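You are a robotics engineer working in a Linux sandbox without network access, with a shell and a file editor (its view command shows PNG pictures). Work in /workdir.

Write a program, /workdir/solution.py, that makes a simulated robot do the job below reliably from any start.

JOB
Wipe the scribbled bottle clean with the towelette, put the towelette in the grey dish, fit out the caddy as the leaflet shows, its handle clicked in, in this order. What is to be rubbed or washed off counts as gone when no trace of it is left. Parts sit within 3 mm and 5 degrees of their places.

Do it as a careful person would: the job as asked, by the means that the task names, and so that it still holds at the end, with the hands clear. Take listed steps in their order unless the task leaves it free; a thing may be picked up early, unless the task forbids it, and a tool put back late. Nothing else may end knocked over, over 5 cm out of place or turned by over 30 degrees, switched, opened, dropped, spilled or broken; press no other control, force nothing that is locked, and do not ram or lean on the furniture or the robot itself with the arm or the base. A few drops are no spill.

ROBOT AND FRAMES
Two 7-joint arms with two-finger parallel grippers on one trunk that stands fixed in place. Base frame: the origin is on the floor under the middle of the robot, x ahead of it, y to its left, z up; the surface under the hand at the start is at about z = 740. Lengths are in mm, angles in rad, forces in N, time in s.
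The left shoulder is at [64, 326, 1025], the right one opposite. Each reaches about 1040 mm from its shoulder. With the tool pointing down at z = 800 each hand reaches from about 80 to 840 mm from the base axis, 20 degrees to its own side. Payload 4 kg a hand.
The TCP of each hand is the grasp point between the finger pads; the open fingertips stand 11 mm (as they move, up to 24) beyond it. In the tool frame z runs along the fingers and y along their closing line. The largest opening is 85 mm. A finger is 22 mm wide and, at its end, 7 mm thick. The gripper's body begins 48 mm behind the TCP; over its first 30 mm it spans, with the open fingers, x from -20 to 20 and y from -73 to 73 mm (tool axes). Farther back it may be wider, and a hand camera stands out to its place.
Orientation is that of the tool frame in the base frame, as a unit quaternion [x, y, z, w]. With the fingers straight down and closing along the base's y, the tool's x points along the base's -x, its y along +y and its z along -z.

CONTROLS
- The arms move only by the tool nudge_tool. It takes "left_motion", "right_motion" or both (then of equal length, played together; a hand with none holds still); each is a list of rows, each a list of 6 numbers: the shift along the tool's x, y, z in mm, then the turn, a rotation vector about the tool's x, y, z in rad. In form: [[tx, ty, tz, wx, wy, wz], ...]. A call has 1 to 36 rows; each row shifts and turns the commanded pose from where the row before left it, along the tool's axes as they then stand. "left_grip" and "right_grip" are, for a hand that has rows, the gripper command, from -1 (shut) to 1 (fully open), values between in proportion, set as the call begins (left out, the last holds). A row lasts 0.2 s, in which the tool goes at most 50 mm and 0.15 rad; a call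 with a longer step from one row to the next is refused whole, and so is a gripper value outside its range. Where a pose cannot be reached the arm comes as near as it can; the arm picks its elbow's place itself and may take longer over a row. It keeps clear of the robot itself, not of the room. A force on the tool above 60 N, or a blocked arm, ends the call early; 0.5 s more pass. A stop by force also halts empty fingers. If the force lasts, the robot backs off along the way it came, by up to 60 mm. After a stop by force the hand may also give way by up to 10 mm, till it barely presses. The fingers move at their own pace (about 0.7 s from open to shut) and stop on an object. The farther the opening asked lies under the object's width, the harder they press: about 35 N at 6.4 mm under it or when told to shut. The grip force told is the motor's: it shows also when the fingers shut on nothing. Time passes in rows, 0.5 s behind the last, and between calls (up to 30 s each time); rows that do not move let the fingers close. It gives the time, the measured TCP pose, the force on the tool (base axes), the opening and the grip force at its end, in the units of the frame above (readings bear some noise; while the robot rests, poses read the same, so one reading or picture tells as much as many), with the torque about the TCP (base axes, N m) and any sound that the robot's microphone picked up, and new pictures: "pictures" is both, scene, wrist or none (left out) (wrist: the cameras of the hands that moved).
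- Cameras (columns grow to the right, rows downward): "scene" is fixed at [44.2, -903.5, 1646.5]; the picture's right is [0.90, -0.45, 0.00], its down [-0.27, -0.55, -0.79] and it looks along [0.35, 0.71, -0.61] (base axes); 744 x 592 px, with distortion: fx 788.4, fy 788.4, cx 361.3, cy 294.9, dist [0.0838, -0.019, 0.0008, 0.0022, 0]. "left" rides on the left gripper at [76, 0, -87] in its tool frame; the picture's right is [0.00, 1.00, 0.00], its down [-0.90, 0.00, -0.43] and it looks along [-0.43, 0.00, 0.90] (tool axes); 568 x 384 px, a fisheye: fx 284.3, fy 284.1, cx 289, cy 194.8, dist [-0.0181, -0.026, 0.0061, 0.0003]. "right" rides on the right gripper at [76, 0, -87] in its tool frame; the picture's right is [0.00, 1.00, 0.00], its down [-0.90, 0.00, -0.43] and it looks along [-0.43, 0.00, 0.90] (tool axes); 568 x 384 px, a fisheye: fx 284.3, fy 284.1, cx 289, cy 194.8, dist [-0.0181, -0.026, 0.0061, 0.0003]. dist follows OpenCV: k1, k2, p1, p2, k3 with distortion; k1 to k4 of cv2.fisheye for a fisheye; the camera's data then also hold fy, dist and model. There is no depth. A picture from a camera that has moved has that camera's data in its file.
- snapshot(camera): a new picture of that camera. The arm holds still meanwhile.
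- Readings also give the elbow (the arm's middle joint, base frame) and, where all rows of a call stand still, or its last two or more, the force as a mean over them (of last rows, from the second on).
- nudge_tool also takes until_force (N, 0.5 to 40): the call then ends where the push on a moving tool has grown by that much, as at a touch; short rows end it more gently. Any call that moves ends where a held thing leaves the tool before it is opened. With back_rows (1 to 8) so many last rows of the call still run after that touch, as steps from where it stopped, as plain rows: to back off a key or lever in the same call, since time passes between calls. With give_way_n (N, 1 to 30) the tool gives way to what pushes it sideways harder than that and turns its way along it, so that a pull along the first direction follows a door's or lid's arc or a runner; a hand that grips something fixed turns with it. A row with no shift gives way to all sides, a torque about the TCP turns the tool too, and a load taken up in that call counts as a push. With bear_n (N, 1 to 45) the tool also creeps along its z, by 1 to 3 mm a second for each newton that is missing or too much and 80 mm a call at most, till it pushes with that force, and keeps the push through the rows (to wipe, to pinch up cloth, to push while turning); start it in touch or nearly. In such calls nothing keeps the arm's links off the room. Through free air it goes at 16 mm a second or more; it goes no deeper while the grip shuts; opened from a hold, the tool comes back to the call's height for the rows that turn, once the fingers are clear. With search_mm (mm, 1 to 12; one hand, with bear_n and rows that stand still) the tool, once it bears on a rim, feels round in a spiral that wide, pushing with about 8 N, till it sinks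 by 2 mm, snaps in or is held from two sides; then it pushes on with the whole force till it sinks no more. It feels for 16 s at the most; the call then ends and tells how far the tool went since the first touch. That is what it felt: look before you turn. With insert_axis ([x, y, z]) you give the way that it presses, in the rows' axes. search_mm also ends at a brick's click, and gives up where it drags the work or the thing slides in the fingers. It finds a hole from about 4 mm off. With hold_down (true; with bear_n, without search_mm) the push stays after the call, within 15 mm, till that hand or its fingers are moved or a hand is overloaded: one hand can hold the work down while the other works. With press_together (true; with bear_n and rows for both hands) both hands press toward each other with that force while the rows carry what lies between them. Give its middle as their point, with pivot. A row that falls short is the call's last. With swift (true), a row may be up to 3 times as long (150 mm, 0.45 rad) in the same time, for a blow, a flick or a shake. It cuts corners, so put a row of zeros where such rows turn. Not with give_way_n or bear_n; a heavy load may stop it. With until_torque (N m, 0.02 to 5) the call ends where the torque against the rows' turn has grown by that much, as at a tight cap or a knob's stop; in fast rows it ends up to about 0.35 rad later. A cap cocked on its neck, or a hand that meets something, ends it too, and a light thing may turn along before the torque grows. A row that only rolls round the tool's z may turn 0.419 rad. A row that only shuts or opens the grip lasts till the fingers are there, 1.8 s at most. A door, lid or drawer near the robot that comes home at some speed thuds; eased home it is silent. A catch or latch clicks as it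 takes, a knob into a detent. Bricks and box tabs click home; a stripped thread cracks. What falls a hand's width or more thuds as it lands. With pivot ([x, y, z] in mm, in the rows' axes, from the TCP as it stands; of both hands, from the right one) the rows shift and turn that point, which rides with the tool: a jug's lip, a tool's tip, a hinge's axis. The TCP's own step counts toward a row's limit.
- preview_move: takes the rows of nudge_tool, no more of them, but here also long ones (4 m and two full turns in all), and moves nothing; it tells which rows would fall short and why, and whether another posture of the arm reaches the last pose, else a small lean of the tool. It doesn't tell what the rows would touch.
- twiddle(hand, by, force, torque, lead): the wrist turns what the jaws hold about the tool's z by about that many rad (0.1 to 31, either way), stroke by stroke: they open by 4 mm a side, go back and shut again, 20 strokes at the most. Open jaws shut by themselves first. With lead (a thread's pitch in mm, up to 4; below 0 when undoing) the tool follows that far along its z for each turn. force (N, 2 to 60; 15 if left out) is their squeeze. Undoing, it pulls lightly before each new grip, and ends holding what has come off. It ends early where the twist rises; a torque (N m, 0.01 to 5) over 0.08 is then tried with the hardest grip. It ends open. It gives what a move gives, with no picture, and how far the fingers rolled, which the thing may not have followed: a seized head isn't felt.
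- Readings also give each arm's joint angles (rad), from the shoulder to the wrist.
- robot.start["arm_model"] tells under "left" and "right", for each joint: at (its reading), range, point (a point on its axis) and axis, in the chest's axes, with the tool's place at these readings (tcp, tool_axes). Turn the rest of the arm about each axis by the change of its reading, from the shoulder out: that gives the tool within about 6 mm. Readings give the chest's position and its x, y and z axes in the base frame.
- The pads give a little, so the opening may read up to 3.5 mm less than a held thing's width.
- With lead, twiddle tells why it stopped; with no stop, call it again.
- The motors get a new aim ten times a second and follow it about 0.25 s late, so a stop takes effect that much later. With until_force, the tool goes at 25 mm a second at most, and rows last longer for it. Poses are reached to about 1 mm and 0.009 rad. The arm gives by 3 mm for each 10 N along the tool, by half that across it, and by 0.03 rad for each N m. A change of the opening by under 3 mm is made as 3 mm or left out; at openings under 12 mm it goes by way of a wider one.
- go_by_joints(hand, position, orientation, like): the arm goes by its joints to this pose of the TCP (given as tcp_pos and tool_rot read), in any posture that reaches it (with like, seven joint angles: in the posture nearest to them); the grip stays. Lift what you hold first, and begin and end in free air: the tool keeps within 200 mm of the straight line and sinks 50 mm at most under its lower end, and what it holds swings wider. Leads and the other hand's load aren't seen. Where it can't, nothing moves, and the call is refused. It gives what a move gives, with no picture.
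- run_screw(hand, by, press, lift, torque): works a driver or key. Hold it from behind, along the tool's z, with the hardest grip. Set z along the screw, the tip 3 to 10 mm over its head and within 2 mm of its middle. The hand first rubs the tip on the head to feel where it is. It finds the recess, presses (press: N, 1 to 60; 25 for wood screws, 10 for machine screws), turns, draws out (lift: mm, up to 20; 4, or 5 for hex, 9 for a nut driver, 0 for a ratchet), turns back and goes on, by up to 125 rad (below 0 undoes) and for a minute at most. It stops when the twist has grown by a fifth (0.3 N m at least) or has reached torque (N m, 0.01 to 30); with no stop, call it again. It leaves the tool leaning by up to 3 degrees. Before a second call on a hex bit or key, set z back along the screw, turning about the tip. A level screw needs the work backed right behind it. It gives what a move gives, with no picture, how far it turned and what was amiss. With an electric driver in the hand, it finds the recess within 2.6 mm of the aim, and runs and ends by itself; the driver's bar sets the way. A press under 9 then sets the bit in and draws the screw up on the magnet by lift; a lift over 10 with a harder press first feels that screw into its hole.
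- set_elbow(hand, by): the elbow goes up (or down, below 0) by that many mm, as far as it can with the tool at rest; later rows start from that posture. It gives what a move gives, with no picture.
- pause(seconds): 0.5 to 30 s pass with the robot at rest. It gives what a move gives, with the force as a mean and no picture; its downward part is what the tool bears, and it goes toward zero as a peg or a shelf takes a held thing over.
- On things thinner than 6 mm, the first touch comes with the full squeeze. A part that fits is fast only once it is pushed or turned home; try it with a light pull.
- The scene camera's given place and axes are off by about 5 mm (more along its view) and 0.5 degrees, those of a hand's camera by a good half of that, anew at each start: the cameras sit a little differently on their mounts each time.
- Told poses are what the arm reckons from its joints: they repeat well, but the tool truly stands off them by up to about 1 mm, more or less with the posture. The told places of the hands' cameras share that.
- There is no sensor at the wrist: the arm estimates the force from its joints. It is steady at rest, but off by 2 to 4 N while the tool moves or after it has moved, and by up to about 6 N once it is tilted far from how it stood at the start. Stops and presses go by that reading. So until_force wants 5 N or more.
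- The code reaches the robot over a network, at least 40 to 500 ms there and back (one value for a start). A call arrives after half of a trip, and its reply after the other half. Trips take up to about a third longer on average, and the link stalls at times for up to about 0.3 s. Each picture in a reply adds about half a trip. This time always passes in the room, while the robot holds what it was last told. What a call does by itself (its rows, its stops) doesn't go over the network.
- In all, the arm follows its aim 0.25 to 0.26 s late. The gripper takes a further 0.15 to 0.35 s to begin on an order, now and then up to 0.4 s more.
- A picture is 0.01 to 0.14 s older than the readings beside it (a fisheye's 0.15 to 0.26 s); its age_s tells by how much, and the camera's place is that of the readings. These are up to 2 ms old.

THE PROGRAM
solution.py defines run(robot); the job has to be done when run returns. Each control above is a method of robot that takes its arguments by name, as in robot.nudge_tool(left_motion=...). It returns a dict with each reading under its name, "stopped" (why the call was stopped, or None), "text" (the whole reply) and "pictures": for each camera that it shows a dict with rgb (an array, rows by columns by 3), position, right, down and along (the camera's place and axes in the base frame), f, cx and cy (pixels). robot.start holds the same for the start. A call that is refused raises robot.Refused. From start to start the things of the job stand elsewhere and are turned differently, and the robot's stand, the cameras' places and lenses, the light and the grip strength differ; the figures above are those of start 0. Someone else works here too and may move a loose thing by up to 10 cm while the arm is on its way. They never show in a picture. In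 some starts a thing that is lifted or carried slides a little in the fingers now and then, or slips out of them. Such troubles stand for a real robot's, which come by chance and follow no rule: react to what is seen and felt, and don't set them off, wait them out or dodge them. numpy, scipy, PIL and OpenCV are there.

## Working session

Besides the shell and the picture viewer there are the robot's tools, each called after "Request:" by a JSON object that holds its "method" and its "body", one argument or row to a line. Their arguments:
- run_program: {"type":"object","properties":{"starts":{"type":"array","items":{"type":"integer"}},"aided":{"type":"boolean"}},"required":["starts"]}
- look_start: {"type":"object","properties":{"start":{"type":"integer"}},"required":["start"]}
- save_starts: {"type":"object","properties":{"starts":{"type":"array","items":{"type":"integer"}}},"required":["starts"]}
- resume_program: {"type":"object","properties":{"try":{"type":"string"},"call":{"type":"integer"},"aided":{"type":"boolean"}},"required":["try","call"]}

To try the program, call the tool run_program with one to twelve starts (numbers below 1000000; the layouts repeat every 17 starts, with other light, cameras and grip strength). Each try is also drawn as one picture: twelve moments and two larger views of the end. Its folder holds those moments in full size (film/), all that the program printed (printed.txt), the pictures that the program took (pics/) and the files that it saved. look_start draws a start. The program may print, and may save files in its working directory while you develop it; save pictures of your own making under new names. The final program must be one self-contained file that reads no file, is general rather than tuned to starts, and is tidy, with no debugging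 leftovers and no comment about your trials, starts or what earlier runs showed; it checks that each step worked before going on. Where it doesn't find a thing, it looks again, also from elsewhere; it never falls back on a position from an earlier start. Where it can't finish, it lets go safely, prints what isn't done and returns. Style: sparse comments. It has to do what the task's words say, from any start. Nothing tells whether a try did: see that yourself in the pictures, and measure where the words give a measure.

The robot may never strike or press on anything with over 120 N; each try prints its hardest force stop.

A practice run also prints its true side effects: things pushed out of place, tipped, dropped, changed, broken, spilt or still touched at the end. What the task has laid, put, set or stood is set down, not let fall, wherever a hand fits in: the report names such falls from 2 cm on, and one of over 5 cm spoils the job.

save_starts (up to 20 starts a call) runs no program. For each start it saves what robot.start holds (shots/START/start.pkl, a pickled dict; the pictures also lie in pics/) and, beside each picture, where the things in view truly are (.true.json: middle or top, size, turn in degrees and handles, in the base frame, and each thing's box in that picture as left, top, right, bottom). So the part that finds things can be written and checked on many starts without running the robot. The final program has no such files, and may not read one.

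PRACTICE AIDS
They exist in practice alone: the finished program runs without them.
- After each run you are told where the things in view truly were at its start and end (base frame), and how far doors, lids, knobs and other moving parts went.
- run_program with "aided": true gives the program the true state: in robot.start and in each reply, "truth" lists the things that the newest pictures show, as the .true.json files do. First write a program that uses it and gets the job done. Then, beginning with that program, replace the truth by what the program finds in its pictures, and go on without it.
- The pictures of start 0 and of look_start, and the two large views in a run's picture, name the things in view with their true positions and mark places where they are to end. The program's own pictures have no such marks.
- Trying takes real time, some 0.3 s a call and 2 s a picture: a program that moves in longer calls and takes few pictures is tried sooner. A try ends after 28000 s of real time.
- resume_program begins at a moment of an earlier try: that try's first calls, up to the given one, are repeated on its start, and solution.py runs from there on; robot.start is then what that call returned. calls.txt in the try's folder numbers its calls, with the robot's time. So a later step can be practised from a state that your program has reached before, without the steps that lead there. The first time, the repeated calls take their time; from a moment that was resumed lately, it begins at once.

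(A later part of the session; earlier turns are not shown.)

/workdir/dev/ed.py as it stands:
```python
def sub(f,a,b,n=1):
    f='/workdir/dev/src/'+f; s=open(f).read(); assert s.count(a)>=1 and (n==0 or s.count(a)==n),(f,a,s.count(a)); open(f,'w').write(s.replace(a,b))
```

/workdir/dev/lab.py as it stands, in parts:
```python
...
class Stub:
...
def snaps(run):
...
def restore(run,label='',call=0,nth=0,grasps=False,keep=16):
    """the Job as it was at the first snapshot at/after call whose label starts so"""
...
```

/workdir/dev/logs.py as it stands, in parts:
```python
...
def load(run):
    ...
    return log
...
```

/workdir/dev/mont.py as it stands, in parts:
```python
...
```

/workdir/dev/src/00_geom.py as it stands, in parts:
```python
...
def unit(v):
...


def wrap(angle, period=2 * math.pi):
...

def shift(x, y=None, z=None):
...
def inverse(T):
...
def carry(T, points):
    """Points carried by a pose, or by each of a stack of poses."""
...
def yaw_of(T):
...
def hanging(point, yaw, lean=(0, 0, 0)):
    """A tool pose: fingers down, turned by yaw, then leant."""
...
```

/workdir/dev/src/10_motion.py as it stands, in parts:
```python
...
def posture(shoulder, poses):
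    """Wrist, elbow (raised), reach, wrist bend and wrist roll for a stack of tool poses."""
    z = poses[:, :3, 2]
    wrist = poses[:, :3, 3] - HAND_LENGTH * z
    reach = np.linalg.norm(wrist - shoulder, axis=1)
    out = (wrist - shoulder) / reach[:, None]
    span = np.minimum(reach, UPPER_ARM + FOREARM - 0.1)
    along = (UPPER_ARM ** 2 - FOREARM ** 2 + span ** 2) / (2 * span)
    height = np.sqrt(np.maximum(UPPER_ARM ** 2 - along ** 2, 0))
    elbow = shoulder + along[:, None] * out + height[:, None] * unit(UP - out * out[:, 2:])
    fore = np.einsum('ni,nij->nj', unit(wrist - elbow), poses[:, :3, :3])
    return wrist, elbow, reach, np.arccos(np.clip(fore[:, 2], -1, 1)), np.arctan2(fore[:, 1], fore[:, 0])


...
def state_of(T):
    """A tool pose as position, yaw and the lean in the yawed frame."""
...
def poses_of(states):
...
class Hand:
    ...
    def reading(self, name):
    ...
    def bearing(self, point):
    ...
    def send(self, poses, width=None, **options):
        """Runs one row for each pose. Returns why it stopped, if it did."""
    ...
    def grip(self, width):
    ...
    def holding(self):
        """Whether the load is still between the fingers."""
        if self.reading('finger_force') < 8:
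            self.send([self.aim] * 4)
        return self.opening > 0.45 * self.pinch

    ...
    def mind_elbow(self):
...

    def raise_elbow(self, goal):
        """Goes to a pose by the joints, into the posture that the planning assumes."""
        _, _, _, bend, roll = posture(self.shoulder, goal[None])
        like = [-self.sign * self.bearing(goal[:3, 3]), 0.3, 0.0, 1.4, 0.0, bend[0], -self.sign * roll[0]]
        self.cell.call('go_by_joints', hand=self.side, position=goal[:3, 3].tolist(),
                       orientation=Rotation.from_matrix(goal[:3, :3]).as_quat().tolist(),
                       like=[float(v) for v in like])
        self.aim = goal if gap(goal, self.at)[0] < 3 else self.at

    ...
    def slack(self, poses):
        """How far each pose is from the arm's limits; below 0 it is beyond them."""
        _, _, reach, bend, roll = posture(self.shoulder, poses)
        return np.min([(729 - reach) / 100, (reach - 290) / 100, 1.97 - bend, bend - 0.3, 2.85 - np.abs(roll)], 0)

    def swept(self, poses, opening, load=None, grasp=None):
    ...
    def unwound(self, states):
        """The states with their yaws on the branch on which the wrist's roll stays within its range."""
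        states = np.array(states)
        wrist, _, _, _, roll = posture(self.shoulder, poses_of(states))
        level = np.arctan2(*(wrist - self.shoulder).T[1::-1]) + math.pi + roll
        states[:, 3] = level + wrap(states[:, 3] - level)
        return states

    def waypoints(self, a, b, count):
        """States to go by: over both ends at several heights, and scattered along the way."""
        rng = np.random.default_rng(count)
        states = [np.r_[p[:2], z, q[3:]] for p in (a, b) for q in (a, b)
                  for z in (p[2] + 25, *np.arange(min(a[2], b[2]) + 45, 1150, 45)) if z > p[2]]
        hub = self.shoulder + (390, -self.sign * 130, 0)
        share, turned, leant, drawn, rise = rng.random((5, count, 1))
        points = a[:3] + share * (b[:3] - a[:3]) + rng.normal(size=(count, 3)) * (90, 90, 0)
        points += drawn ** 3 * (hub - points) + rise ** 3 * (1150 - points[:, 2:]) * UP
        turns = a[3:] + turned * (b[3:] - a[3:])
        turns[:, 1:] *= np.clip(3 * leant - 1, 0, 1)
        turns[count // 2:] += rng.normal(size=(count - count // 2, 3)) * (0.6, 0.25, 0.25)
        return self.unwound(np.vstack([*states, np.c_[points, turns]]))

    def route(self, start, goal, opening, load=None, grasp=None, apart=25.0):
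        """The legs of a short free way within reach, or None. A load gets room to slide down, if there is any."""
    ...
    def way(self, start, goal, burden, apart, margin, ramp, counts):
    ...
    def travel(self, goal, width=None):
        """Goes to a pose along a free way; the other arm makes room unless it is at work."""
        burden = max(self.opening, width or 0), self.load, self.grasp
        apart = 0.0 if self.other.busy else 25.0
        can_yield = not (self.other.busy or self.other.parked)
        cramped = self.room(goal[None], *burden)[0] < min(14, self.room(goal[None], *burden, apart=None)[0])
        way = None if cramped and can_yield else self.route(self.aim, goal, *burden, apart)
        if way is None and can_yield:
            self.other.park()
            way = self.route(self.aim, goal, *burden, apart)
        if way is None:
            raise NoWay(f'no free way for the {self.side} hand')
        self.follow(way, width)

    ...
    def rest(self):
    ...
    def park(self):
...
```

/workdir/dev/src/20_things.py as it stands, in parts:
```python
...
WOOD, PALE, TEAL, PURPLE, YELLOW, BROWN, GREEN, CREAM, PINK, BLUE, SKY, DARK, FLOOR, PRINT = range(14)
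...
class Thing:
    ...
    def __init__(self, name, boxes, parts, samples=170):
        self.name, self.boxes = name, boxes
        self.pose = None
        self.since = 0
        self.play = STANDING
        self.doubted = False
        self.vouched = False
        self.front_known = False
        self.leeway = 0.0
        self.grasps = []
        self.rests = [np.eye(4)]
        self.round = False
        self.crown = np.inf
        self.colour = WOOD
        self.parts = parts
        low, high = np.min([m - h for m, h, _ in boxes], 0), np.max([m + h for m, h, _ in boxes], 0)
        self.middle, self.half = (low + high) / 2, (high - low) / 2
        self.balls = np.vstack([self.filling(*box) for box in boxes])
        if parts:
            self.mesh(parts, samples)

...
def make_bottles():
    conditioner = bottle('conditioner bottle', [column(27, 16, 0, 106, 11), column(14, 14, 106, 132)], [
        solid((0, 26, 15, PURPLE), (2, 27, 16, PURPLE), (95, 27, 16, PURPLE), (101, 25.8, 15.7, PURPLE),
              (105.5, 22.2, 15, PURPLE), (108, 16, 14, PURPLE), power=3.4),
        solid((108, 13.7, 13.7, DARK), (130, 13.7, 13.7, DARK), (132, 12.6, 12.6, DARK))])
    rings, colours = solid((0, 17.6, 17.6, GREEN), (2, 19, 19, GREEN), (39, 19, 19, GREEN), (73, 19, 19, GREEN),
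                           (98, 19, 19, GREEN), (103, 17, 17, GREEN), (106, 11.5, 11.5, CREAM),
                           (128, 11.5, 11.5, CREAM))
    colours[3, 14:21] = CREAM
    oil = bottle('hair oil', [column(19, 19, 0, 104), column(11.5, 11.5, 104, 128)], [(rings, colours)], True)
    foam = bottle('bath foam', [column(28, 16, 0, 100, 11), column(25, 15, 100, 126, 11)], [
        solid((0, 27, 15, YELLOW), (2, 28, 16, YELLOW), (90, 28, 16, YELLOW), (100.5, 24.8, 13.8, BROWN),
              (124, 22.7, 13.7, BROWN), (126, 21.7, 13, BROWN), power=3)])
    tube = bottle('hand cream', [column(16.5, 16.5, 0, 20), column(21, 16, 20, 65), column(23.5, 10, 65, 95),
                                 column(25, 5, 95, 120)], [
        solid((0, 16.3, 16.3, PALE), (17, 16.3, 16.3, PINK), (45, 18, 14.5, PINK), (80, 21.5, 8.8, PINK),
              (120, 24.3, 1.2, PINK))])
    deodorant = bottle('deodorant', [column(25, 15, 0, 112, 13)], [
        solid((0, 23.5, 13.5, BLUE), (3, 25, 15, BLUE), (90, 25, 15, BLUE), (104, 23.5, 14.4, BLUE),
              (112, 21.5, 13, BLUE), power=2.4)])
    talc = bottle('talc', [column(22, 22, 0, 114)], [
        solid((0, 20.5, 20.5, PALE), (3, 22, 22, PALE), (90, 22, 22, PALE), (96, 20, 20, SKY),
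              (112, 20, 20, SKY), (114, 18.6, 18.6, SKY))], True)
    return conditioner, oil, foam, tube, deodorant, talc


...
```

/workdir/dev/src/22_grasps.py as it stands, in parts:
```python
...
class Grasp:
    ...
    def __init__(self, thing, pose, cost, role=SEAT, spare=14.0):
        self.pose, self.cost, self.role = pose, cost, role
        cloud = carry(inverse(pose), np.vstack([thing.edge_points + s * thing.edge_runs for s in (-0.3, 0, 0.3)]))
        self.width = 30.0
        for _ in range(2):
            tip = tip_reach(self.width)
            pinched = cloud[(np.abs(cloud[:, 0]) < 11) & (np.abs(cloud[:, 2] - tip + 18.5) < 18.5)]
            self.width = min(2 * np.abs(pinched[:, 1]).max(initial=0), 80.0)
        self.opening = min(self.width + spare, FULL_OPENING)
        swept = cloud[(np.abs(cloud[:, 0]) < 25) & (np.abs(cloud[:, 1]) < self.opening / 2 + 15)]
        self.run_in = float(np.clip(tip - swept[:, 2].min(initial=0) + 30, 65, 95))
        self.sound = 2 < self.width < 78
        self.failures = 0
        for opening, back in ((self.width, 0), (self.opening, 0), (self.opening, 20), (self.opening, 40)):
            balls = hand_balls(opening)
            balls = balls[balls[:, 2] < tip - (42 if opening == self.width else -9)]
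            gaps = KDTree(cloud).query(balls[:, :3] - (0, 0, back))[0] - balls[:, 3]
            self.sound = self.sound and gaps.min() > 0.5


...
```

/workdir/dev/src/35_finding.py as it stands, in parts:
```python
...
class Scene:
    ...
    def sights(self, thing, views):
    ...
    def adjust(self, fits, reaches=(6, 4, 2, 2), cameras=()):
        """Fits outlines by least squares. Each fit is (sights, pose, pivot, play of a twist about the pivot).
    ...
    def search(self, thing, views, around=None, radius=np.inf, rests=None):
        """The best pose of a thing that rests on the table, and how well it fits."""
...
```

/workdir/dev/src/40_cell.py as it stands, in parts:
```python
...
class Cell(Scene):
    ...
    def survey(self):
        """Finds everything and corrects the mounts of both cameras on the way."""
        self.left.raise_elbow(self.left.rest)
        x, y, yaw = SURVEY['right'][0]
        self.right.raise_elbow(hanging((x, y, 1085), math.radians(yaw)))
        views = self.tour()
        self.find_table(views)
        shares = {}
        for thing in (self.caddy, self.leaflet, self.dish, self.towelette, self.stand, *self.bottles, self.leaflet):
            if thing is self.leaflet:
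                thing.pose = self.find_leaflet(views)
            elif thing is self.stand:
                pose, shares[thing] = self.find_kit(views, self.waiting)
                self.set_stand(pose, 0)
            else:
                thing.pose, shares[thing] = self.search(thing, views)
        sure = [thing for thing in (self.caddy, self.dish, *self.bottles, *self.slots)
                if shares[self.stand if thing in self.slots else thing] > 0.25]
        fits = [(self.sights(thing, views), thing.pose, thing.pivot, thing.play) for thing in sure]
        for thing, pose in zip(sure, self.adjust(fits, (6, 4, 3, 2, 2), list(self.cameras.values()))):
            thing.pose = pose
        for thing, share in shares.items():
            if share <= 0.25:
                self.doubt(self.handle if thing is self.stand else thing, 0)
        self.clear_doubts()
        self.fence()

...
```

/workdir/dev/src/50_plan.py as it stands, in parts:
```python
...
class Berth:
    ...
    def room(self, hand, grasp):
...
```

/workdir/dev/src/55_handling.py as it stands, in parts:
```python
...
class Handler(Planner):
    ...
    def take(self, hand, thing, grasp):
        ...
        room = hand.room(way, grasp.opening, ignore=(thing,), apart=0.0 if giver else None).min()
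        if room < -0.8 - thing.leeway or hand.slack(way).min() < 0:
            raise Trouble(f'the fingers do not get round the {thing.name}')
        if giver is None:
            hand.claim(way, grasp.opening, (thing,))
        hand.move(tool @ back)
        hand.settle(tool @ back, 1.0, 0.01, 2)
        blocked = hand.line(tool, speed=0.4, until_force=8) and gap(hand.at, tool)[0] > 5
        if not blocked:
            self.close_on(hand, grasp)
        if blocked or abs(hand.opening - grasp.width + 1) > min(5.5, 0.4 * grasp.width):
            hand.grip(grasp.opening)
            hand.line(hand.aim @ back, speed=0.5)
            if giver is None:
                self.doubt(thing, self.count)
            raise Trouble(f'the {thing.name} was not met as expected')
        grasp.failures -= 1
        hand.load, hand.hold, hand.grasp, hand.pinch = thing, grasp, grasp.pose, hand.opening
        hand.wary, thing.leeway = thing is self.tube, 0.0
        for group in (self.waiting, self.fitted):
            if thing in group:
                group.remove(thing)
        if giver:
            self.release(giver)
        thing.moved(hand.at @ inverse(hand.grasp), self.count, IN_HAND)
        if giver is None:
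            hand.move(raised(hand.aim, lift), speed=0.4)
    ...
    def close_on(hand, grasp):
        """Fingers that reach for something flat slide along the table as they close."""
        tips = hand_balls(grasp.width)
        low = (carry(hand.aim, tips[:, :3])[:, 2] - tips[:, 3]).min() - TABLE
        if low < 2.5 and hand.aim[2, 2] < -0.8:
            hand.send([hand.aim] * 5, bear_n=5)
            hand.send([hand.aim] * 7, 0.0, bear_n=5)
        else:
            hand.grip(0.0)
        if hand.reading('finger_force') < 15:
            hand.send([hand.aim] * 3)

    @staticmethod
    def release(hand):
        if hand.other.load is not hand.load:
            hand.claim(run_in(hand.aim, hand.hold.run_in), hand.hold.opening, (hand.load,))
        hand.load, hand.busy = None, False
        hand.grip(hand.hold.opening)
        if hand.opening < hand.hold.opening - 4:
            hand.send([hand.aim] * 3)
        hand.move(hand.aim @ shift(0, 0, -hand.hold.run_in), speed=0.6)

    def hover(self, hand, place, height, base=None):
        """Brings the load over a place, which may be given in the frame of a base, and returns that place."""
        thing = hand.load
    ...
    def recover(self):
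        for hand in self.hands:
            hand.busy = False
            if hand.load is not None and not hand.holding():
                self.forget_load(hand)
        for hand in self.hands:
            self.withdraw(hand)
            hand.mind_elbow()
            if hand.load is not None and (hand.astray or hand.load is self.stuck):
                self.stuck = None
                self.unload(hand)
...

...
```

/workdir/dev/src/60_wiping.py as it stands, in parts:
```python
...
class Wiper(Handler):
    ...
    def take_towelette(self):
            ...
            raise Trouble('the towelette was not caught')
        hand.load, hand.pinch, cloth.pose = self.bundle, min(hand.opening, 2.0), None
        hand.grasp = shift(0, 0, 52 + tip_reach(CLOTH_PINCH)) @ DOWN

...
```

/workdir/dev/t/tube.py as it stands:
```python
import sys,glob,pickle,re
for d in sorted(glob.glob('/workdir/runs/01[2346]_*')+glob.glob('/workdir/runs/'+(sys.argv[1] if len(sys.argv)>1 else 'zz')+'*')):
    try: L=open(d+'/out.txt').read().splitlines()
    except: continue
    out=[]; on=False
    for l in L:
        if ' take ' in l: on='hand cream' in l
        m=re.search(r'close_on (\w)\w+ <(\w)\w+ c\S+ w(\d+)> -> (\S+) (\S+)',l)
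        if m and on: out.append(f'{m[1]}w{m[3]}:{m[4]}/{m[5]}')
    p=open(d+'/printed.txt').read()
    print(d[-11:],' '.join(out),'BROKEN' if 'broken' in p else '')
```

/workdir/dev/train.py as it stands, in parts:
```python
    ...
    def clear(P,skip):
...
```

Request:
{"method": "resume_program", "body": {
  "try": "016_start9",
  "call": 145,
  "aided": true
}}

```text
start 9: the program ran to its end; ended at 327 s after 24 calls; force stops 0; side effects: none; picture: runs/017_start9/film.png
truly, at the start (base frame, mm): towelette middle [453.0, 69.0, 745.0], its own corners [[394.0, 142.0, 740.0], [387.0, 13.0, 741.0], [511.0, 1.0, 742.0], [519.0, 137.0, 740.0]], 92% lying open; scribbled bottle middle [675.0, -309.0, 806.0], turned 179.0 degrees; grey dish top [463.0, 340.0, 743.0], turned -90.0 degrees; toiletry caddy middle [636.0, 28.0, 775.0], turned 93.0 degrees; long divider middle [698.0, 376.0, 783.0], turned -68.0 degrees; short divider middle [624.0, 346.0, 783.0], turned -68.0 degrees; short divider middle [661.0, 361.0, 783.0], turned -68.0 degrees; bath foam bottle middle [425.0, -196.0, 803.0], turned 23.0 degrees; hair oil bottle middle [482.0, -271.0, 804.0], turned -178.0 degrees; talc shaker middle [615.0, -182.0, 797.0], turned 154.0 degrees; hand cream tube middle [752.0, -361.0, 800.0], turned -172.0 degrees; deodorant stick middle [504.0, -82.0, 796.0], turned 26.0 degrees; carrying handle middle [735.0, 392.0, 815.0], turned -68.0 degrees; grey dish middle [463.0, 340.0, 751.0], turned -90.0 degrees
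truly, at the end (base frame, mm): towelette middle [453.0, 69.0, 745.0], its own corners [[394.0, 142.0, 740.0], [387.0, 13.0, 741.0], [511.0, 1.0, 742.0], [519.0, 137.0, 740.0]], 92% lying open; scribbled bottle middle [668.0, 105.0, 810.0], turned 92.0 degrees; grey dish top [463.0, 340.0, 743.0], turned -90.0 degrees; toiletry caddy middle [636.0, 28.0, 775.0], turned 93.0 degrees; long divider middle [636.0, 28.0, 782.0], turned -87.0 degrees; short divider middle [634.0, 66.0, 782.0], turned 3.0 degrees; short divider middle [638.0, -9.0, 782.0], turned 3.0 degrees; bath foam bottle middle [676.0, -47.0, 807.0], turned -86.0 degrees; hair oil bottle middle [671.0, 29.0, 808.0], turned -81.0 degrees; talc shaker middle [615.0, -182.0, 797.0], turned 154.0 degrees; hand cream tube middle [752.0, -361.0, 800.0], turned -173.0 degrees; deodorant stick middle [504.0, -82.0, 796.0], turned 26.0 degrees; carrying handle middle [735.0, 392.0, 815.0], turned -68.0 degrees; leaflet middle [916.0, -17.0, 873.0], turned -89.0 degrees; red miniature middle [703.0, -670.0, 779.0], turned -90.0 degrees; orange miniature middle [637.0, -670.0, 779.0], turned -90.0 degrees
18 (17.7, 0.0, 296.7) (17.7, 0.1, 297.9) (25.7, 0.0, 299.1)
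17 (16.8, 0.1, 300.4) (16.8, 0.0, 301.6) (25.7, 0.0, 302.8)
16 (15.6, 0.1, 304.1) (15.6, 0.1, 305.3) (25.7, 0.1, 306.7)
15 (15.1, 1.8, 308.3) (15.1, 1.5, 309.6) (26.0, 0.1, 310.8)
14 (13.6, 33.1, 312.2) (22.4, 1.2, 313.0) (26.0, 0.0, 314.2)
13 (13.9, 3.6, 316.4) (13.9, 2.7, 317.7) (26.0, 0.0, 318.9)
12 (13.6, 5.6, 320.3) (13.6, 5.5, 321.5) (26.4, 0.1, 322.8)
11 (13.3, 9.0, 324.0) (13.3, 8.9, 325.2) (26.0, 0.0, 326.5)
```

```bash
cd /workdir/dev; grep -h "check_grasp" ../runs/01[346]_*/out.txt | python3 -c "
import sys,re
import numpy as np
v=[]
for l in sys.stdin:
    m=re.search(r'ERR \[(.*?)\].*slid \[(.*?)\] \[(.*?)\]',l)
    if m:
        e=np.array(m[1].split(),float); s=np.array(m[2].split(),float)
        v.append(round(float(np.linalg.norm(s))))
from collections import Counter
print(sorted(Counter(v).items()))"; grep -h -B3 "left the tool" ../runs/01[3456]_*/out.txt | grep -v "^--" | cut -c1-120 | grep -E "close_on|Trying" | head -30; grep -A9 "take .* hand cream" ../runs/01[46]_*/out.txt | grep -E "check_grasp|lower" | sed 's/.*runs.//; s/out.txt-//; s/-> \[.*\] y/y/' | cut -c1-130 | head -40
```

```text
[(0, 120), (1, 437), (2, 450), (3, 198), (4, 68), (5, 69), (6, 47), (7, 56), (8, 49), (9, 42), (10, 40), (11, 39), (12, 31), (13, 22), (14, 26), (15, 20), (16, 25), (17, 15), (18, 6), (19, 13), (20, 5), (21, 6), (22, 5), (23, 10), (24, 12), (25, 13), (26, 17), (27, 10), (28, 10), (29, 8), (30, 5), (31, 7), (32, 5), (33, 4), (34, 3), (35, 6), (36, 1), (37, 3), (38, 2), (39, 2), (41, 2), (42, 3), (43, 1), (44, 1), (45, 3), (48, 2), (54, 1), (58, 1)]
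 [309] close_on left <seat c0.0 w30> -> 30.4 34.9 [0.6 0.8 0.8]
Trying again: the left hand was stopped: stopped in row 5 (left hand): the held thing left the tool; the commanded pose 
 [946] close_on left <seat c0.0 w30> -> 30.4 34.9 [-0.3 -0.1 1.7]
Trying again: the left hand was stopped: stopped in row 5 (left hand): the held thing left the tool; the commanded pose 
 [1609] close_on left <seat c0.0 w30> -> 30.4 35.0 [-0.1 -0.8 1.2]
Trying again: the left hand was stopped: stopped in row 5 (left hand): the held thing left the tool; the commanded pose 
 [1645] close_on left <seat c0.0 w30> -> 30.4 34.7 [-0.1 1 1.9]
Trying again: the left hand was stopped: stopped in row 5 (left hand): the held thing left the tool; the commanded pose 
 [2156] close_on left <seat c0.2 w31> -> 30.7 34.9 [2.7 -0.7 0.9]
Trying again: the left hand was stopped: stopped in row 5 (left hand): the held thing left the tool; the commanded pose 
 [2685] close_on left <seat c0.2 w31> -> 30.7 34.9 [3.3 0.4 1.5]
Trying again: the left hand was stopped: stopped in row 5 (left hand): the held thing left the tool; the commanded pose 
 [1172] close_on left <seat c0.0 w14> -> 11.6 40.0 [-0.2 -2.3 1 ]
Trying again: the left hand was stopped: stopped in row 5 (left hand): the held thing left the tool; the commanded pose 
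 [2607] close_on left <seat c0.0 w14> -> 11.6 39.5 [-0.1 -0.8 1.4]
Trying again: the left hand was stopped: stopped in row 4 (left hand): the held thing left the tool; the commanded pose 
 [235] close_on left <seat c0.0 w32> -> 30.8 29.0 [-1.1 -0.3 1.2]
Trying again: the left hand was stopped: stopped in row 5 (left hand): the held thing left the tool; the commanded pose 
 [2609] close_on left <seat c0.0 w30> -> 30.0 29.1 [-1.3 -0.8 3.9]
Trying again: the left hand was stopped: stopped in row 5 (left hand): the held thing left the tool; the commanded pose 
 [2750] close_on left <seat c0.0 w30> -> 30.8 28.9 [-1.4 -0.6 0.5]
Trying again: the left hand was stopped: stopped in row 19 (left hand): the held thing left the tool; the commanded pose
 [1069] close_on right <seat c0.0 w32> -> 30.8 32.4 [0.2 -0.3 2.7]
Trying again: the right hand was stopped: stopped in row 5 (right hand): the held thing left the tool; the commanded pos
 [2476] close_on right <seat c0.0 w30> -> 30.0 31.9 [-0.2 -0.1 0.7]
Trying again: the right hand was stopped: stopped in row 5 (right hand): the held thing left the tool; the commanded pos
 [1410] close_on left <seat c0.0 w32> -> 30.8 40.9 [0.7 1.9 0.3]
Trying again: the left hand was stopped: stopped in row 5 (left hand): the held thing left the tool; the commanded pose 
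 [216] close_on left <seat c0.0 w44> -> 43.5 34.0 [1.8 0.3 2.8]
Trying again: the left hand was stopped: stopped in row 6 (left hand): the held thing left the tool; the commanded pose 
014_start0/ [172] check_grasp right y-87 t0 ERR [0.5 -0.1 2.4] -0.1 t0 slid [0.5 0.1 -3 ] [0 0 -0]
014_start0/ [178] lower right -> 2.91
014_start1/ [152] check_grasp right y-89 t0 ERR [-0.2 0 5.5] -0.3 t1 slid [-1.1 0.2 -4.8] [-0 -0 -0]
014_start1/ [156] check_grasp right y-89 t0 ERR [-1.2 0 5.3] -0.3 t1 slid [-1.1 0.2 -4.8] [-0 -0 -0]
014_start1/ [161] lower right -> 5.62
014_start1/ [486] lower left -> 1.01
014_start1/ [507] check_grasp left y-90 t3 ERR [-0.3 -0 5.6] -1.4 t3 slid [-5.8 -0.2 5.1] [0.5 2.3 1.3]
014_start1/ [511] check_grasp left y-89 t1 ERR [-0.8 0.2 5.9] -1.3 t0 slid [-5.8 -0.2 5.1] [0.5 2.3 1.3]
014_start2/ [168] check_grasp left y-82 t2 ERR [-1 0.4 4.3] 1.7 t2 slid [4.7 -0.5 0.4] [-0.3 -2 -1.8]
014_start2/ [172] check_grasp left y-85 t0 ERR [-1 0.3 4.6] 2.2 t1 slid [4.7 -0.5 0.4] [-0.3 -2 -1.8]
014_start2/ [175] lower left -> 5.01
014_start2/ [194] lower left -> -0.16
014_start3/ [190] check_grasp right y-89 t1 ERR [0.5 0.6 4.3] 0.5 t1 slid [3.5 -0.1 -3.4] [0.2 -0.6 -0.1]
014_start3/ [195] check_grasp right y-90 t0 ERR [0.4 0.1 4.3] 0.0 t1 slid [3.5 -0.1 -3.4] [0.2 -0.6 -0.1]
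014_start3/ [200] lower right -> 5.08
014_start3/ [221] lower left -> -0.98
014_start3/ [236] lower left -> 0.22
014_start4/ [190] check_grasp left y7 t0 ERR [-0.8 -0.9 3.4] 0.2 t1 slid [-2.4 0.1 -3.3] [-0 -0.1 -0.1]
014_start4/ [197] lower left -> 3.86
014_start4/ [219] lower right -> 0.05
014_start5/ [163] check_grasp right y94 t2 ERR [0.6 1.8 0.3] 0.7 t1 slid [-2.9 -0.1 -0.7] [-0 1.9 -1.6]
014_start5/ [167] lower right -> 0.85
014_start5/ [187] lower left -> -0.19
014_start6/ [217] check_grasp right y-98 t0 ERR [0.7 -3 2.1] 0.1 t1 slid [-0.1 -0 0.4] [0 -0 -0]
014_start6/ [223] lower right -> 2.72
014_start6/ [245] lower left -> 0.64
014_start7/ [201] check_grasp left y-97 t1 ERR [-0.6 0 3.1] 0.4 t1 slid [0.1 -0 -3.7] [0 0 0]
014_start7/ [208] lower left -> 3.46
016_start1/ [155] check_grasp right y91 t0 ERR [-0.2 0.2 4.7] 0.3 t0 slid [0.9 0 -4.6] [-0 -0 0]
016_start1/ [160] lower right -> 4.94
016_start10/ [202] check_grasp right y92 t0 ERR [-2.3 3.6 5.7] -1.2 t2 slid [-2.5 -0 -3.5] [-0 -0 -0]
016_start10/ [207] check_grasp right y92 t0 ERR [-2.8 3.4 4.6] -1.2 t2 slid [-2.5 -0 -3.5] [-0 -0 -0]
016_start10/ [212] lower right -> 5.41
016_start10/ [248] lower left -> 0.79
016_start10/ [267] lower left -> -0.08
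016_start11/ [149] check_grasp right y-100 t1 ERR [-1.2 0.1 4.7] -2.8 t0 slid [-0.5 -0.1 -4.1] [0.7 -0.4 3.2]
016_start11/ [154] check_grasp right y-97 t0 ERR [-1.3 -0.5 4.6] -2.0 t1 slid [-0.5 -0.1 -4.1] [0.7 -0.4 3.2]
016_start11/ [159] lower right -> 4.66
016_start12/ [151] check_grasp right y85 t0 ERR [-0.2 -1.5 0.8] 0.8 t1 slid [-0.4 -0.1 -0.4] [0 -0 0]
016_start12/ [160] lower right -> 1.00
```

```bash
cd /workdir/dev; python3 - <<'E'
from ed import sub
sub('20_things.py','''        self.round = False
''','''        self.round = self.soft = False
''')
sub('20_things.py','''              (120, 24.3, 1.2, PINK))])
''','''              (120, 24.3, 1.2, PINK))])
    tube.soft = True
''')
sub('22_grasps.py','self.sound = 2 < self.width < 78','self.sound = 2 < self.width < (43 if thing.soft else 78)')
sub('10_motion.py','return self.opening > 0.45 * self.pinch','return self.opening > self.pinch')
sub('60_wiping.py','self.bundle, min(hand.opening, 2.0), None','self.bundle, 0.45 * min(hand.opening, 2.0), None')
sub('55_handling.py','''        if not blocked:
            self.close_on(hand, grasp)
        if blocked or abs(hand.opening - grasp.width + 1) > min(5.5, 0.4 * grasp.width):
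''','''        if not blocked:
            (self.close_gently if thing.soft else self.close_on)(hand, grasp)
        if blocked or abs(hand.opening - grasp.width + 1) > min(9 if thing.soft else 5.5, 0.4 * grasp.width):
''')
sub('55_handling.py','''        hand.load, hand.hold, hand.grasp, hand.pinch = thing, grasp, grasp.pose, hand.opening
''','''        hand.load, hand.hold, hand.grasp = thing, grasp, grasp.pose
''')
sub('55_handling.py','''        if hand.reading('finger_force') < 15:
            hand.send([hand.aim] * 3)
''','''        if hand.reading('finger_force') < 15:
            hand.send([hand.aim] * 3)
        hand.pinch = 0.45 * hand.opening

    @staticmethod
    def close_gently(hand, grasp):
        """Closes step by step, only until the grip holds."""
        for width in 1.15 * grasp.width - np.arange(9, 22, 3.2):
            hand.grip(width)
            forces = [hand.reading('finger_force')]
            hand.send([hand.aim] * 3)
            hand.pinch = max(width, 0) + 1.2
            if min(*forces, hand.reading('finger_force')) > 11:
                break
''')
E
sed -i "s/^_trace('close_on', \(.*\)$/for _n in ('close_on', 'close_gently'): _trace(_n, \1/" devlog.py; sed -i "s/r'close_on (/r'close_\\\\w+ (/; s/'\/workdir\/runs\/01\[2346\]_\*'/'zz'/" t/tube.py
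python3 - <<'E'
import pickle,numpy as np
from scipy.spatial.transform import Rotation as R
for run,a,b in (('016_start13',276,290),('016_start15',212,226)):
    log=pickle.load(open(f'/workdir/runs/{run}/log.pkl','rb'))
    for i in range(a,b):
        n,kw,r,note=log[i]; s='right' if 'right_motion' in kw or kw.get('hand')=='right' else 'left'
        if s=='right': print(i,n[:5],note[:14],len(kw.get(s+'_motion',[])),r[s+'_tcp_pos'],np.round(r[s+'_joint angles'],2),r[s+'_elbow'][2],[l[:230] for l in r['text'].splitlines() if 'reach' in l])
print(log[0][2]['arm_model']['right']['range'])
E
```

```text
281 nudge recover  4 [478.0, 30.8, 899.2] [ 1.66  0.89  1.04  2.36 -3.03  0.7   0.84] 1285.1 []
282 set_e recover  0 [478.1, 30.6, 899.1] [ 1.65  0.88  1.02  2.36 -3.05  0.7   0.87] 1288.0 ['right hand out of reach, approached as far as the arm can: row 1']
284 nudge let_go  31 [477.5, 29.6, 900.4] [ 1.66  0.88  1.02  2.36 -3.06  0.69  0.87] 1289.2 ["right hand out of reach, approached as far as the arm can: row 1 (row 1: the arm would meet the robot's body; short by 4.0 mm and 0.035 rad)"]
285 nudge recover  4 [477.6, 29.4, 901.0] [ 1.66  0.88  1.03  2.36 -3.06  0.69  0.87] 1290.1 ["right hand out of reach, approached as far as the arm can: row 1 (row 1: the arm would meet the robot's body; short by 10.0 mm and 0.0 rad)"]
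286 set_e recover  0 [477.7, 29.5, 901.0] [ 1.66  0.88  1.03  2.36 -3.06  0.69  0.87] 1290.1 ['right hand out of reach, approached as far as the arm can: row 1']
287 nudge let_go  31 [477.7, 29.4, 901.0] [ 1.66  0.88  1.03  2.36 -3.06  0.69  0.87] 1290.1 ["right hand out of reach, approached as far as the arm can: row 1 (row 1: the arm would meet the robot's body; short by 5.0 mm and 0.035 rad)"]
288 nudge recover  4 [477.7, 29.4, 901.0] [ 1.66  0.88  1.03  2.36 -3.06  0.69  0.87] 1290.1 ["right hand out of reach, approached as far as the arm can: row 1 (row 1: the arm would meet the robot's body; short by 11.0 mm and 0.0 rad)"]
289 set_e recover  0 [477.7, 29.5, 901.0] [ 1.66  0.88  1.03  2.36 -3.06  0.69  0.87] 1290.1 ['right hand out of reach, approached as far as the arm can: row 1']
212 nudge take talc 4 [396.8, -278.9, 844.3] [-0.53  0.6  -0.95  2.12 -2.42 -0.78  0.3 ] 1374.8 []
213 nudge close_on  1 [396.7, -278.8, 844.2] [-0.53  0.6  -0.95  2.12 -2.42 -0.78  0.3 ] 1375.1 []
214 nudge take talc 1 [396.9, -278.8, 858.4] [-0.56  0.58 -0.99  2.1  -2.46 -0.82  0.33] 1380.0 []
216 nudge seat  36 [491.1, -210.6, 903.2] [-0.34  1.49 -2.07  1.7  -1.72 -2.05  3.06] 1062.1 ['right hand out of reach, approached as far as the arm can: row 26 (row 26: joint 6, 7 at its end (1 is at the shoulder); short by 6.0 mm and 0.14 rad)']
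217 set_e recover  0 [491.1, -210.8, 903.4] [-0.34  1.49 -2.07  1.7  -1.73 -2.05  3.06] 1062.9 ['right hand out of reach, approached as far as the arm can: row 1']
218 nudge seat  14 [491.4, -208.2, 904.4] [-0.33  1.49 -2.06  1.7  -1.73 -2.05  3.06] 1064.0 ['right hand out of reach, approached as far as the arm can: row 1 (row 1: joint 6, 7 at its end (1 is at the shoulder); short by 8.0 mm and 0.035 rad)']
219 set_e recover  0 [491.4, -208.3, 904.4] [-0.34  1.49 -2.06  1.7  -1.73 -2.05  3.06] 1064.0 ['right hand out of reach, approached as far as the arm can: row 1']
220 nudge seat  14 [490.4, -205.9, 905.3] [-0.33  1.49 -2.06  1.71 -1.72 -2.05  3.06] 1066.0 ['right hand out of reach, approached as far as the arm can: row 1 (row 1: joint 6, 7 at its end (1 is at the shoulder); short by 8.0 mm and 0.035 rad)']
221 set_e recover  0 [490.4, -206.0, 905.3] [-0.33  1.49 -2.06  1.71 -1.72 -2.05  3.06] 1066.0 ['right hand out of reach, approached as far as the arm can: row 1']
222 nudge set_down  23 [440.0, -80.3, 888.5] [-0.13  0.97 -1.36  1.69 -2.17 -1.33  0.15] 1269.0 []
223 nudge set_down  1 [440.0, -80.4, 888.5] [-0.13  0.97 -1.36  1.69 -2.17 -1.33  0.15] 1269.0 []
[[-3.05433, 3.05433], [-2.19911, 2.19911], [-3.05433, 3.05433], [0.03491, 2.53073], [-3.05433, 3.05433], [-2.04204, 2.04204], [-3.05433, 3.05433]]
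```

```bash
cd /workdir/dev; cat > t/joints.py <<'E'
import sys; sys.path.insert(0,"/workdir/dev")
from lab import *
from collections import Counter
def twistj(sh,T):
    w,e,reach,bend,roll=posture(sh,T[None]); f=unit(w-e)[0]; n=unit(np.cross(UP,w[0]-sh)); d=np.cross(n,f); z=T[:3,2]
    return math.atan2(z@n,z@d),bend[0],roll[0],e[0],reach[0]
for d in sorted(glob.glob('/workdir/runs/%s*'%sys.argv[1])):
    log=pickle.load(open(d+'/log.pkl','rb')); c=Stub(log); ev=[]; bad={'left':0,'right':0}
    for i,(n,kw,r,note) in enumerate(log):
        c.reply.update(r)
        for h in (c.left,c.right):
            j=h.reading('joint angles'); t,b,ro,e,reach=twistj(h.shoulder,h.at)
            isbad=abs(j[4])>1.7 or j[5]<0
            if i>3 and isbad!=bad[h.side]: ev.append(f"{i}{h.side[0]}{'+' if isbad else '-'}{note[:4]}"+(f"(j5 {j[4]:.1f} j6 {j[5]:.1f}|t{t:.1f} b{b:.1f} r{reach:.0f})" if isbad else ''))
            bad[h.side]=isbad
    print(d[-11:],' '.join(ev))
E
python3 t/joints.py 016
```

```text
/016_start1 80l+side(j5 2.5 j6 1.1|t2.5 b1.0 r321) 82l-side 155l+side(j5 2.1 j6 0.7|t2.1 b0.6 r330) 157l-side 181l+take(j5 -1.8 j6 0.3|t-1.8 b0.6 r419) 189l-set_ 211l+side(j5 2.3 j6 1.7|t2.2 b1.2 r334) 213l-side 267r+seat(j5 1.9 j6 0.9|t-1.9 b0.8 r440) 269r-seat
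016_start10 82r+side(j5 2.6 j6 1.2|t-2.6 b1.3 r363) 84r-side 202l+side(j5 1.8 j6 1.0|t1.8 b0.9 r371) 204l-side 349r+seat(j5 -2.7 j6 1.0|t2.7 b0.9 r310) 362r-let_
016_start11 149l+side(j5 2.4 j6 0.7|t2.5 b0.6 r319) 151l-side 176l+side(j5 2.5 j6 0.9|t2.6 b0.8 r325) 178l-side
016_start12 152l+side(j5 -2.1 j6 0.4|t-2.1 b0.4 r298) 154l-side 239r+seat(j5 -1.9 j6 1.1|t1.9 b0.9 r396) 248r-let_
016_start13 194r+side(j5 1.7 j6 0.7|t-1.8 b0.8 r456) 196r-side 267r+seat(j5 -3.1 j6 0.7|t-2.6 b0.9 r357)
016_start14 255r+seat(j5 1.8 j6 1.1|t-1.7 b0.8 r465) 257r-seat 260r+seat(j5 -1.7 j6 0.7|t1.7 b0.5 r348) 273r-reco
016_start15 82l+side(j5 1.7 j6 1.3|t1.7 b1.0 r339) 84l-side 170r+side(j5 -1.2 j6 -0.3|t-1.8 b0.7 r390) 224l+side(j5 -1.8 j6 1.5|t-1.7 b1.1 r358) 226l-side
016_start16 149l+side(j5 -2.1 j6 0.9|t-2.1 b0.8 r302) 151l-side 234r+seat(j5 1.8 j6 1.1|t-1.6 b0.7 r525) 236r-seat 239r+seat(j5 1.9 j6 1.2|t-2.0 b0.8 r303) 256r-let_
/016_start3 249r+seat(j5 -1.7 j6 0.9|t1.7 b1.0 r399) 263r-reco
/016_start7 250r+seat(j5 -1.8 j6 1.3|t1.8 b0.6 r341) 263r-reco
/016_start8 183r+side(j5 2.1 j6 0.6|t-2.1 b0.9 r464) 185r-side 316r+seat(j5 -0.5 j6 -1.1|t3.1 b0.7 r376) 329r-let_
/016_start9 152l+side(j5 1.8 j6 1.2|t1.8 b0.9 r339) 154l-side
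```

```bash
cd /workdir/dev; python3 - <<'E'
from ed import sub
sub('10_motion.py','''    """Wrist, elbow (raised), reach, wrist bend and wrist roll for a stack of tool poses."""''','''    """Wrist, elbow (raised), reach, wrist bend, wrist roll and the forearm's roll for a stack of tool poses."""''')
sub('10_motion.py','''    fore = np.einsum('ni,nij->nj', unit(wrist - elbow), poses[:, :3, :3])
    return wrist, elbow, reach, np.arccos(np.clip(fore[:, 2], -1, 1)), np.arctan2(fore[:, 1], fore[:, 0])
''','''    forearm, across = unit(wrist - elbow), unit(np.cross(UP, out))
    fore = np.einsum('ni,nij->nj', forearm, poses[:, :3, :3])
    wring = np.abs(np.arctan2((z * across).sum(1), (z * np.cross(across, forearm)).sum(1)))
    return wrist, elbow, reach, np.arccos(np.clip(fore[:, 2], -1, 1)), np.arctan2(fore[:, 1], fore[:, 0]), wring
''')
sub('10_motion.py','''        _, _, _, bend, roll = posture(self.shoulder, goal[None])
''','''        bend, roll = posture(self.shoulder, goal[None])[3:5]
''')
sub('10_motion.py','''        _, _, reach, bend, roll = posture(self.shoulder, poses)
        return np.min([(729 - reach) / 100, (reach - 290) / 100, 1.97 - bend, bend - 0.3, 2.85 - np.abs(roll)], 0)
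''','''        reach, bend, roll, wring = posture(self.shoulder, poses)[2:]
        return np.min([(729 - reach) / 100, (reach - 290) / 100, 1.97 - bend, bend - 0.3 - 0.13 * wring,
                       2.85 - np.abs(roll), (2.15 - wring) / 2], 0)
''')
sub('10_motion.py','''        wrist, _, _, _, roll = posture(self.shoulder, poses_of(states))
''','''        wrist, _, _, _, roll, _ = posture(self.shoulder, poses_of(states))
''')
sub('10_motion.py','''    def raise_elbow(self, goal):
        """Goes to a pose by the joints, into the posture that the planning assumes."""
''','''    def mind_wrist(self):
        """Undoes a wrist that has flipped over or wound itself up."""
        wring, bend = self.reading('joint angles')[4:6]
        if bend < 0 or abs(wring) > 2.7:
            with contextlib.suppress(Trouble):
                self.park()
            self.reset(self.aim if self.parked else self.rest)

    def reset(self, goal):
        """Goes to a pose by the joints, into the posture that the planning assumes."""
''')
sub('10_motion.py','''        burden = max(self.opening, width or 0), self.load, self.grasp
''','''        self.mind_wrist()
        burden = max(self.opening, width or 0), self.load, self.grasp
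''')
sub('55_handling.py','''            hand.mind_elbow()
''','''            hand.mind_wrist()
            hand.mind_elbow()
''')
E
sed -i 's/\.raise_elbow(/.reset(/' src/*.py; sed -i 's/w,e,reach,bend,roll=/w,e,reach,bend,roll,_=/' t/joints.py; grep -n "posture(" src/*.py | grep -v "def "; sed -n '/\[14[0-9]\]/,/\[165\]/p' ../runs/016_start14/out.txt | cut -c1-150 | head -40
```

```text
src/10_motion.py:175:        sag = posture(self.shoulder, self.at[None])[1][0, 2] - self.reading('elbow')[2]
src/10_motion.py:189:        bend, roll = posture(self.shoulder, goal[None])[3:5]
src/10_motion.py:211:        reach, bend, roll, wring = posture(self.shoulder, poses)[2:]
src/10_motion.py:218:        wrist, elbow = posture(self.shoulder, poses)[:2]
src/10_motion.py:234:        wrist, _, _, _, roll, _ = posture(self.shoulder, poses_of(states))
src/10_motion.py:271:            if self.slack(poses).min() < least or np.abs(np.diff(posture(self.shoulder, poses)[4])).max() > 1:
src/10_motion.py:343:        roll = posture(self.shoulder, self.aim[None])[4][0]
src/40_cell.py:111:                        rolls = posture(hand.shoulder, np.array([hand.aim, *poses]))[4]
 [141] track hand cream -> [700 -321 800] y-4 t0 ERR [0.3 -0.4 0.1] 0.3 t0
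 [145] close_on right <seat c0.0 w14> -> 12.4 38.5 [0.4 -1.6 -0.2]
[147] seat right
 [149] track caddy -> [577 -29 775] y-92 t0 ERR [-0.2 0.3 0.1] -0.4 t0
  [149] side_view right
 [149] check_grasp right -> [545 49 919] y-92 t0 ERR [-1.1 0.2 5.5] 0.6 t2 slid [0 0.1 -5 ] [0 -0 -0]
Trying again: the left hand cannot get out of the way
[152] recover 
[152] plan hand cream -> (goal right <seat c0.0 w14> [545 49 744] None)
[152] seat right
   NOWAY 152 the left hand cannot get out of the way [545.  49. 968.] [545.  49. 965.]
Trying again: the left hand cannot get out of the way
[152] recover 
[152] plan hand cream -> (goal right <seat c0.0 w14> [545 49 744] None)
[152] seat right
   NOWAY 152 the left hand cannot get out of the way [545.  49. 968.] [545.  49. 965.]
Trying again: the left hand cannot get out of the way
[152] recover 
[152] plan hand cream -> (goal right <seat c0.0 w14> [545 49 744] None)
[152] seat right
   NOWAY 152 the left hand cannot get out of the way [545.  49. 968.] [545.  49. 965.]
Trying again: the left hand cannot get out of the way
[152] recover 
[152] plan hand cream -> (rest right <seat c0.0 w14> [440 -240 740] None)
[152] set_down right
 [154] check_grasp right -> [440 -241 843] y45 t0 ERR [0.8 0.1 5.2] 1.2 t1 slid [0 0.1 -5 ] [0 -0 -0]
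 [155] lower right -> 5.27
 [159] track hand cream -> [438 -242 800] y44 t0 ERR [0.2 -0.9 0 ] 0.3 t0
[159] plan hand cream -> (goal right <seat c0.0 w14> [545 49 744] None)
[159] take right hand cream <seat c0.0 w14>
 [161] track hand cream -> [438 -241 800] y44 t0 ERR [0.5 -0.3 0.1] 0.0 t0
 [163] close_on right <seat c0.0 w14> -> 12.0 38.5 [-0.3 -2.5 1.6]
[165] seat right
```

```bash
cd /workdir/dev; cat > /tmp/b.py <<'E'
import sys; sys.path.insert(0,"/workdir/dev")
from lab import *
J=restore('016_start14','recover',152,keep=1); h=J.left
print(h.aim.round(2),[np.round(x,2) for x in posture(h.shoulder,h.aim[None])],h.slack(h.aim[None]),h.room(h.aim[None],85),h.room(h.aim[None],85,apart=None), state_of(h.aim))
point=h.rest[:3,3]; roll=posture(h.shoulder,h.aim[None])[4][0]
g=hanging(point, h.bearing(point) + math.pi + float(np.clip(roll, -2, 2))); print(h.slack(g[None]),h.room(g[None],85), h.unwound([state_of(h.aim),state_of(g)]))
t0=time.time(); print(h.route(h.aim,g,85.) is not None,time.time()-t0)
for d in ((0,0,60),(0,0,120),(0,60,0),(0,60,60),(-60,0,0),(60,0,0)):
    T=shift(d)@h.aim; print(d,h.slack(T[None]),h.room(T[None],85))
E
python3 /tmp/b.py
```

```text
[[ -0.69  -0.     0.72 476.82]
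 [ -0.06   1.    -0.05  56.58]
 [ -0.72  -0.08  -0.69 985.88]
 [  0.     0.     0.     1.  ]] [array([[ 252.84,   73.11, 1198.83]]), array([[ 125.61,  242.58, 1431.22]]), array([365.4]), array([0.59]), array([-1.04]), array([1.37])] [0.11] [5.98] [80.] [476.82  56.58 985.88   0.03  -0.09  -0.81]
[0.58] [80.] [[ 476.82   56.58  985.88    0.03   -0.09   -0.81]
 [ 429.9   460.1  1069.9     2.44    0.      0.  ]]
False 0.37430405616760254
(0, 0, 60) [0.22] [-19.37]
(0, 0, 120) [0.36] [-30.04]
(0, 60, 0) [0.] [-7.99]
(0, 60, 60) [0.12] [-18.86]
(-60, 0, 0) [0.22] [22.21]
(60, 0, 0) [0.03] [-43.13]
```

```bash
cd /workdir/dev; python3 - <<'E'
from ed import sub
sub('10_motion.py','''        """States to go by: over both ends at several heights, and scattered along the way."""''','''        """States to go by: over both ends at several heights, round them, and scattered along the way."""''')
sub('10_motion.py','''        hub = self.shoulder''','''        states += [p + rng.normal(size=(count // 4, 6)) * (70, 70, 50, 0.3, 0.1, 0.1) for p in (a, b)]
        hub = self.shoulder''')
E
python3 /tmp/b.py | grep -A0 -E "True|False"; grep -c NOWAY ../runs/016*/out.txt | tr '\n' ' '; echo; grep -E "hair oil" ../runs/016_start9/out.txt | cut -c1-140; grep -A3 read_label ../runs/016_*/out.txt | grep -E "track hair" | awk '{print $(NF-1)}' | tr '\n' ' '; echo; for f in ../runs/016_*/out.txt; do awk '/read_label/{f=1} f&&/^=/{printf "%s ", $(NF-1); f=0}' $f; done
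```

```text
True 0.1450953483581543
../runs/016_start1/out.txt:0 ../runs/016_start10/out.txt:0 ../runs/016_start11/out.txt:0 ../runs/016_start12/out.txt:2 ../runs/016_start13/out.txt:0 ../runs/016_start14/out.txt:3 ../runs/016_start15/out.txt:0 ../runs/016_start16/out.txt:0 ../runs/016_start3/out.txt:0 ../runs/016_start7/out.txt:0 ../runs/016_start8/out.txt:0 ../runs/016_start9/out.txt:0 
    hair oil [ 481. -272.  804.] y-176 t0 ERR [-0.5 -0.6  0. ] 1.8 t0
[96] read_label hair oil
 [98] track hair oil -> [482 -271 804] y-174 t0 ERR [-0.1 -0.1 -0.1] 3.8 t0
[98] plan hair oil -> (goal right <seat c0.2 w38> [671 29 744] None)
[98] take right hair oil <seat c0.2 w38>
 [100] track hair oil -> [482 -271 804] y176 t0 ERR [-0.1 -0.4 -0.2] -6.2 t0
 [119] track hair oil -> [670 28 808] y-87 t0 ERR [-0.9 -1 -0.2] -6.0 t0 misfit 1.7 0.0
[115] inspect hair oil -> True
 [234] track hair oil -> [670 28 808] y-87 t0 ERR [-0.7 -0.6 -0.5] -6.0 t0 misfit 1.3 0.0
65.2 -2.8 -29.4 3.0 5.9 0.3 -2.3 2.0 -21.5 -3.7 -55.3 2.7 5.7 3.8 
-2.8 2.6 -3.0 -2.1 0.3 -4.3 -0.0 2.5 0.3 2.7 -0.3 -6.2 
```

```bash
cd /workdir/dev; cat > t/label.py <<'E'
import sys; sys.path.insert(0,"/workdir/dev")
from lab import *
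E=[]
for d in sorted(glob.glob('/workdir/runs/01[46]_*')):
    run=d.split('/')[-1]; log,sn,shots=snaps(run)
    k=[i for i,s in enumerate(sn) if s[1].startswith('read_label')]
    if not k: continue
    n=[s[0] for s in sn[k[0]:] if s[1].startswith('plan')][0]
    J=restore(run,'plan hair',n,keep=3); t=J.oil
    vs=[v for v in J.views if v.call>sn[k[0]][0]]
    tr=[x for v in vs for x in v.truth if 'oil' in x['name']][-1]; e=lambda T:round(wrap(math.degrees(yaw_of(T))-tr['yaw'],360),1)
    out=[]
    for v in vs:
        s=J.sights(t,[v]); T=J.adjust([(s,t.pose,t.pivot,STANDING)],(4,3,2,2))[0]
        q=carry(inverse(T),v.eye); out.append((e(T),round(math.degrees(math.atan2(q[0],-q[1]))),round(math.degrees(math.atan2(q[2]-55,np.hypot(*q[:2]))))))
    print(run,e(t.pose),out); E.append((e(t.pose),out[-1][0]))
    import lab; lab._RUNS.clear()
print(np.sqrt(np.mean(np.square(E),0)),np.mean(E,0))
E
python3 t/label.py
```

```text
014_start0 0.2 [(0.6, 0, 53)]
014_start1 1.6 [(0.9, -66, 53), (-0.4, 2, 54)]
014_start2 -2.5 [(0.9, -5, 39)]
014_start3 -3.3 [(-1.4, 65, 27), (0.1, 39, 28)]
014_start4 0.4 [(0.0, -6, 26)]
014_start5 -0.7 [(-0.8, 6, 40)]
014_start6 -1.8 [(-1.0, 96, 54), (0.4, -5, 54)]
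014_start7 3.2 [(0.6, -55, 54), (0.0, 3, 26)]
016_start1 -2.8 [(-1.7, 67, 53), (-0.5, -3, 53)]
016_start10 2.6 [(0.5, -30, 39)]
016_start11 -3.0 [(-1.4, 6, 53)]
016_start12 -2.1 [(-2.2, 9, 27)]
016_start13 0.3 [(-0.1, 0, 39)]
016_start14 -4.3 [(-0.9, -2, 53)]
016_start15 -0.0 [(0.6, 2, 53)]
016_start16 2.5 [(1.6, -22, 40)]
016_start3 0.3 [(0.1, -4, 54)]
016_start7 2.7 [(0.6, -55, 54), (-0.8, 4, 40)]
016_start8 -0.3 [(0.2, 5, 54)]
016_start9 -6.2 [(1.2, 3, 55)]
[2.58 0.87] [-0.66 -0.04]
```

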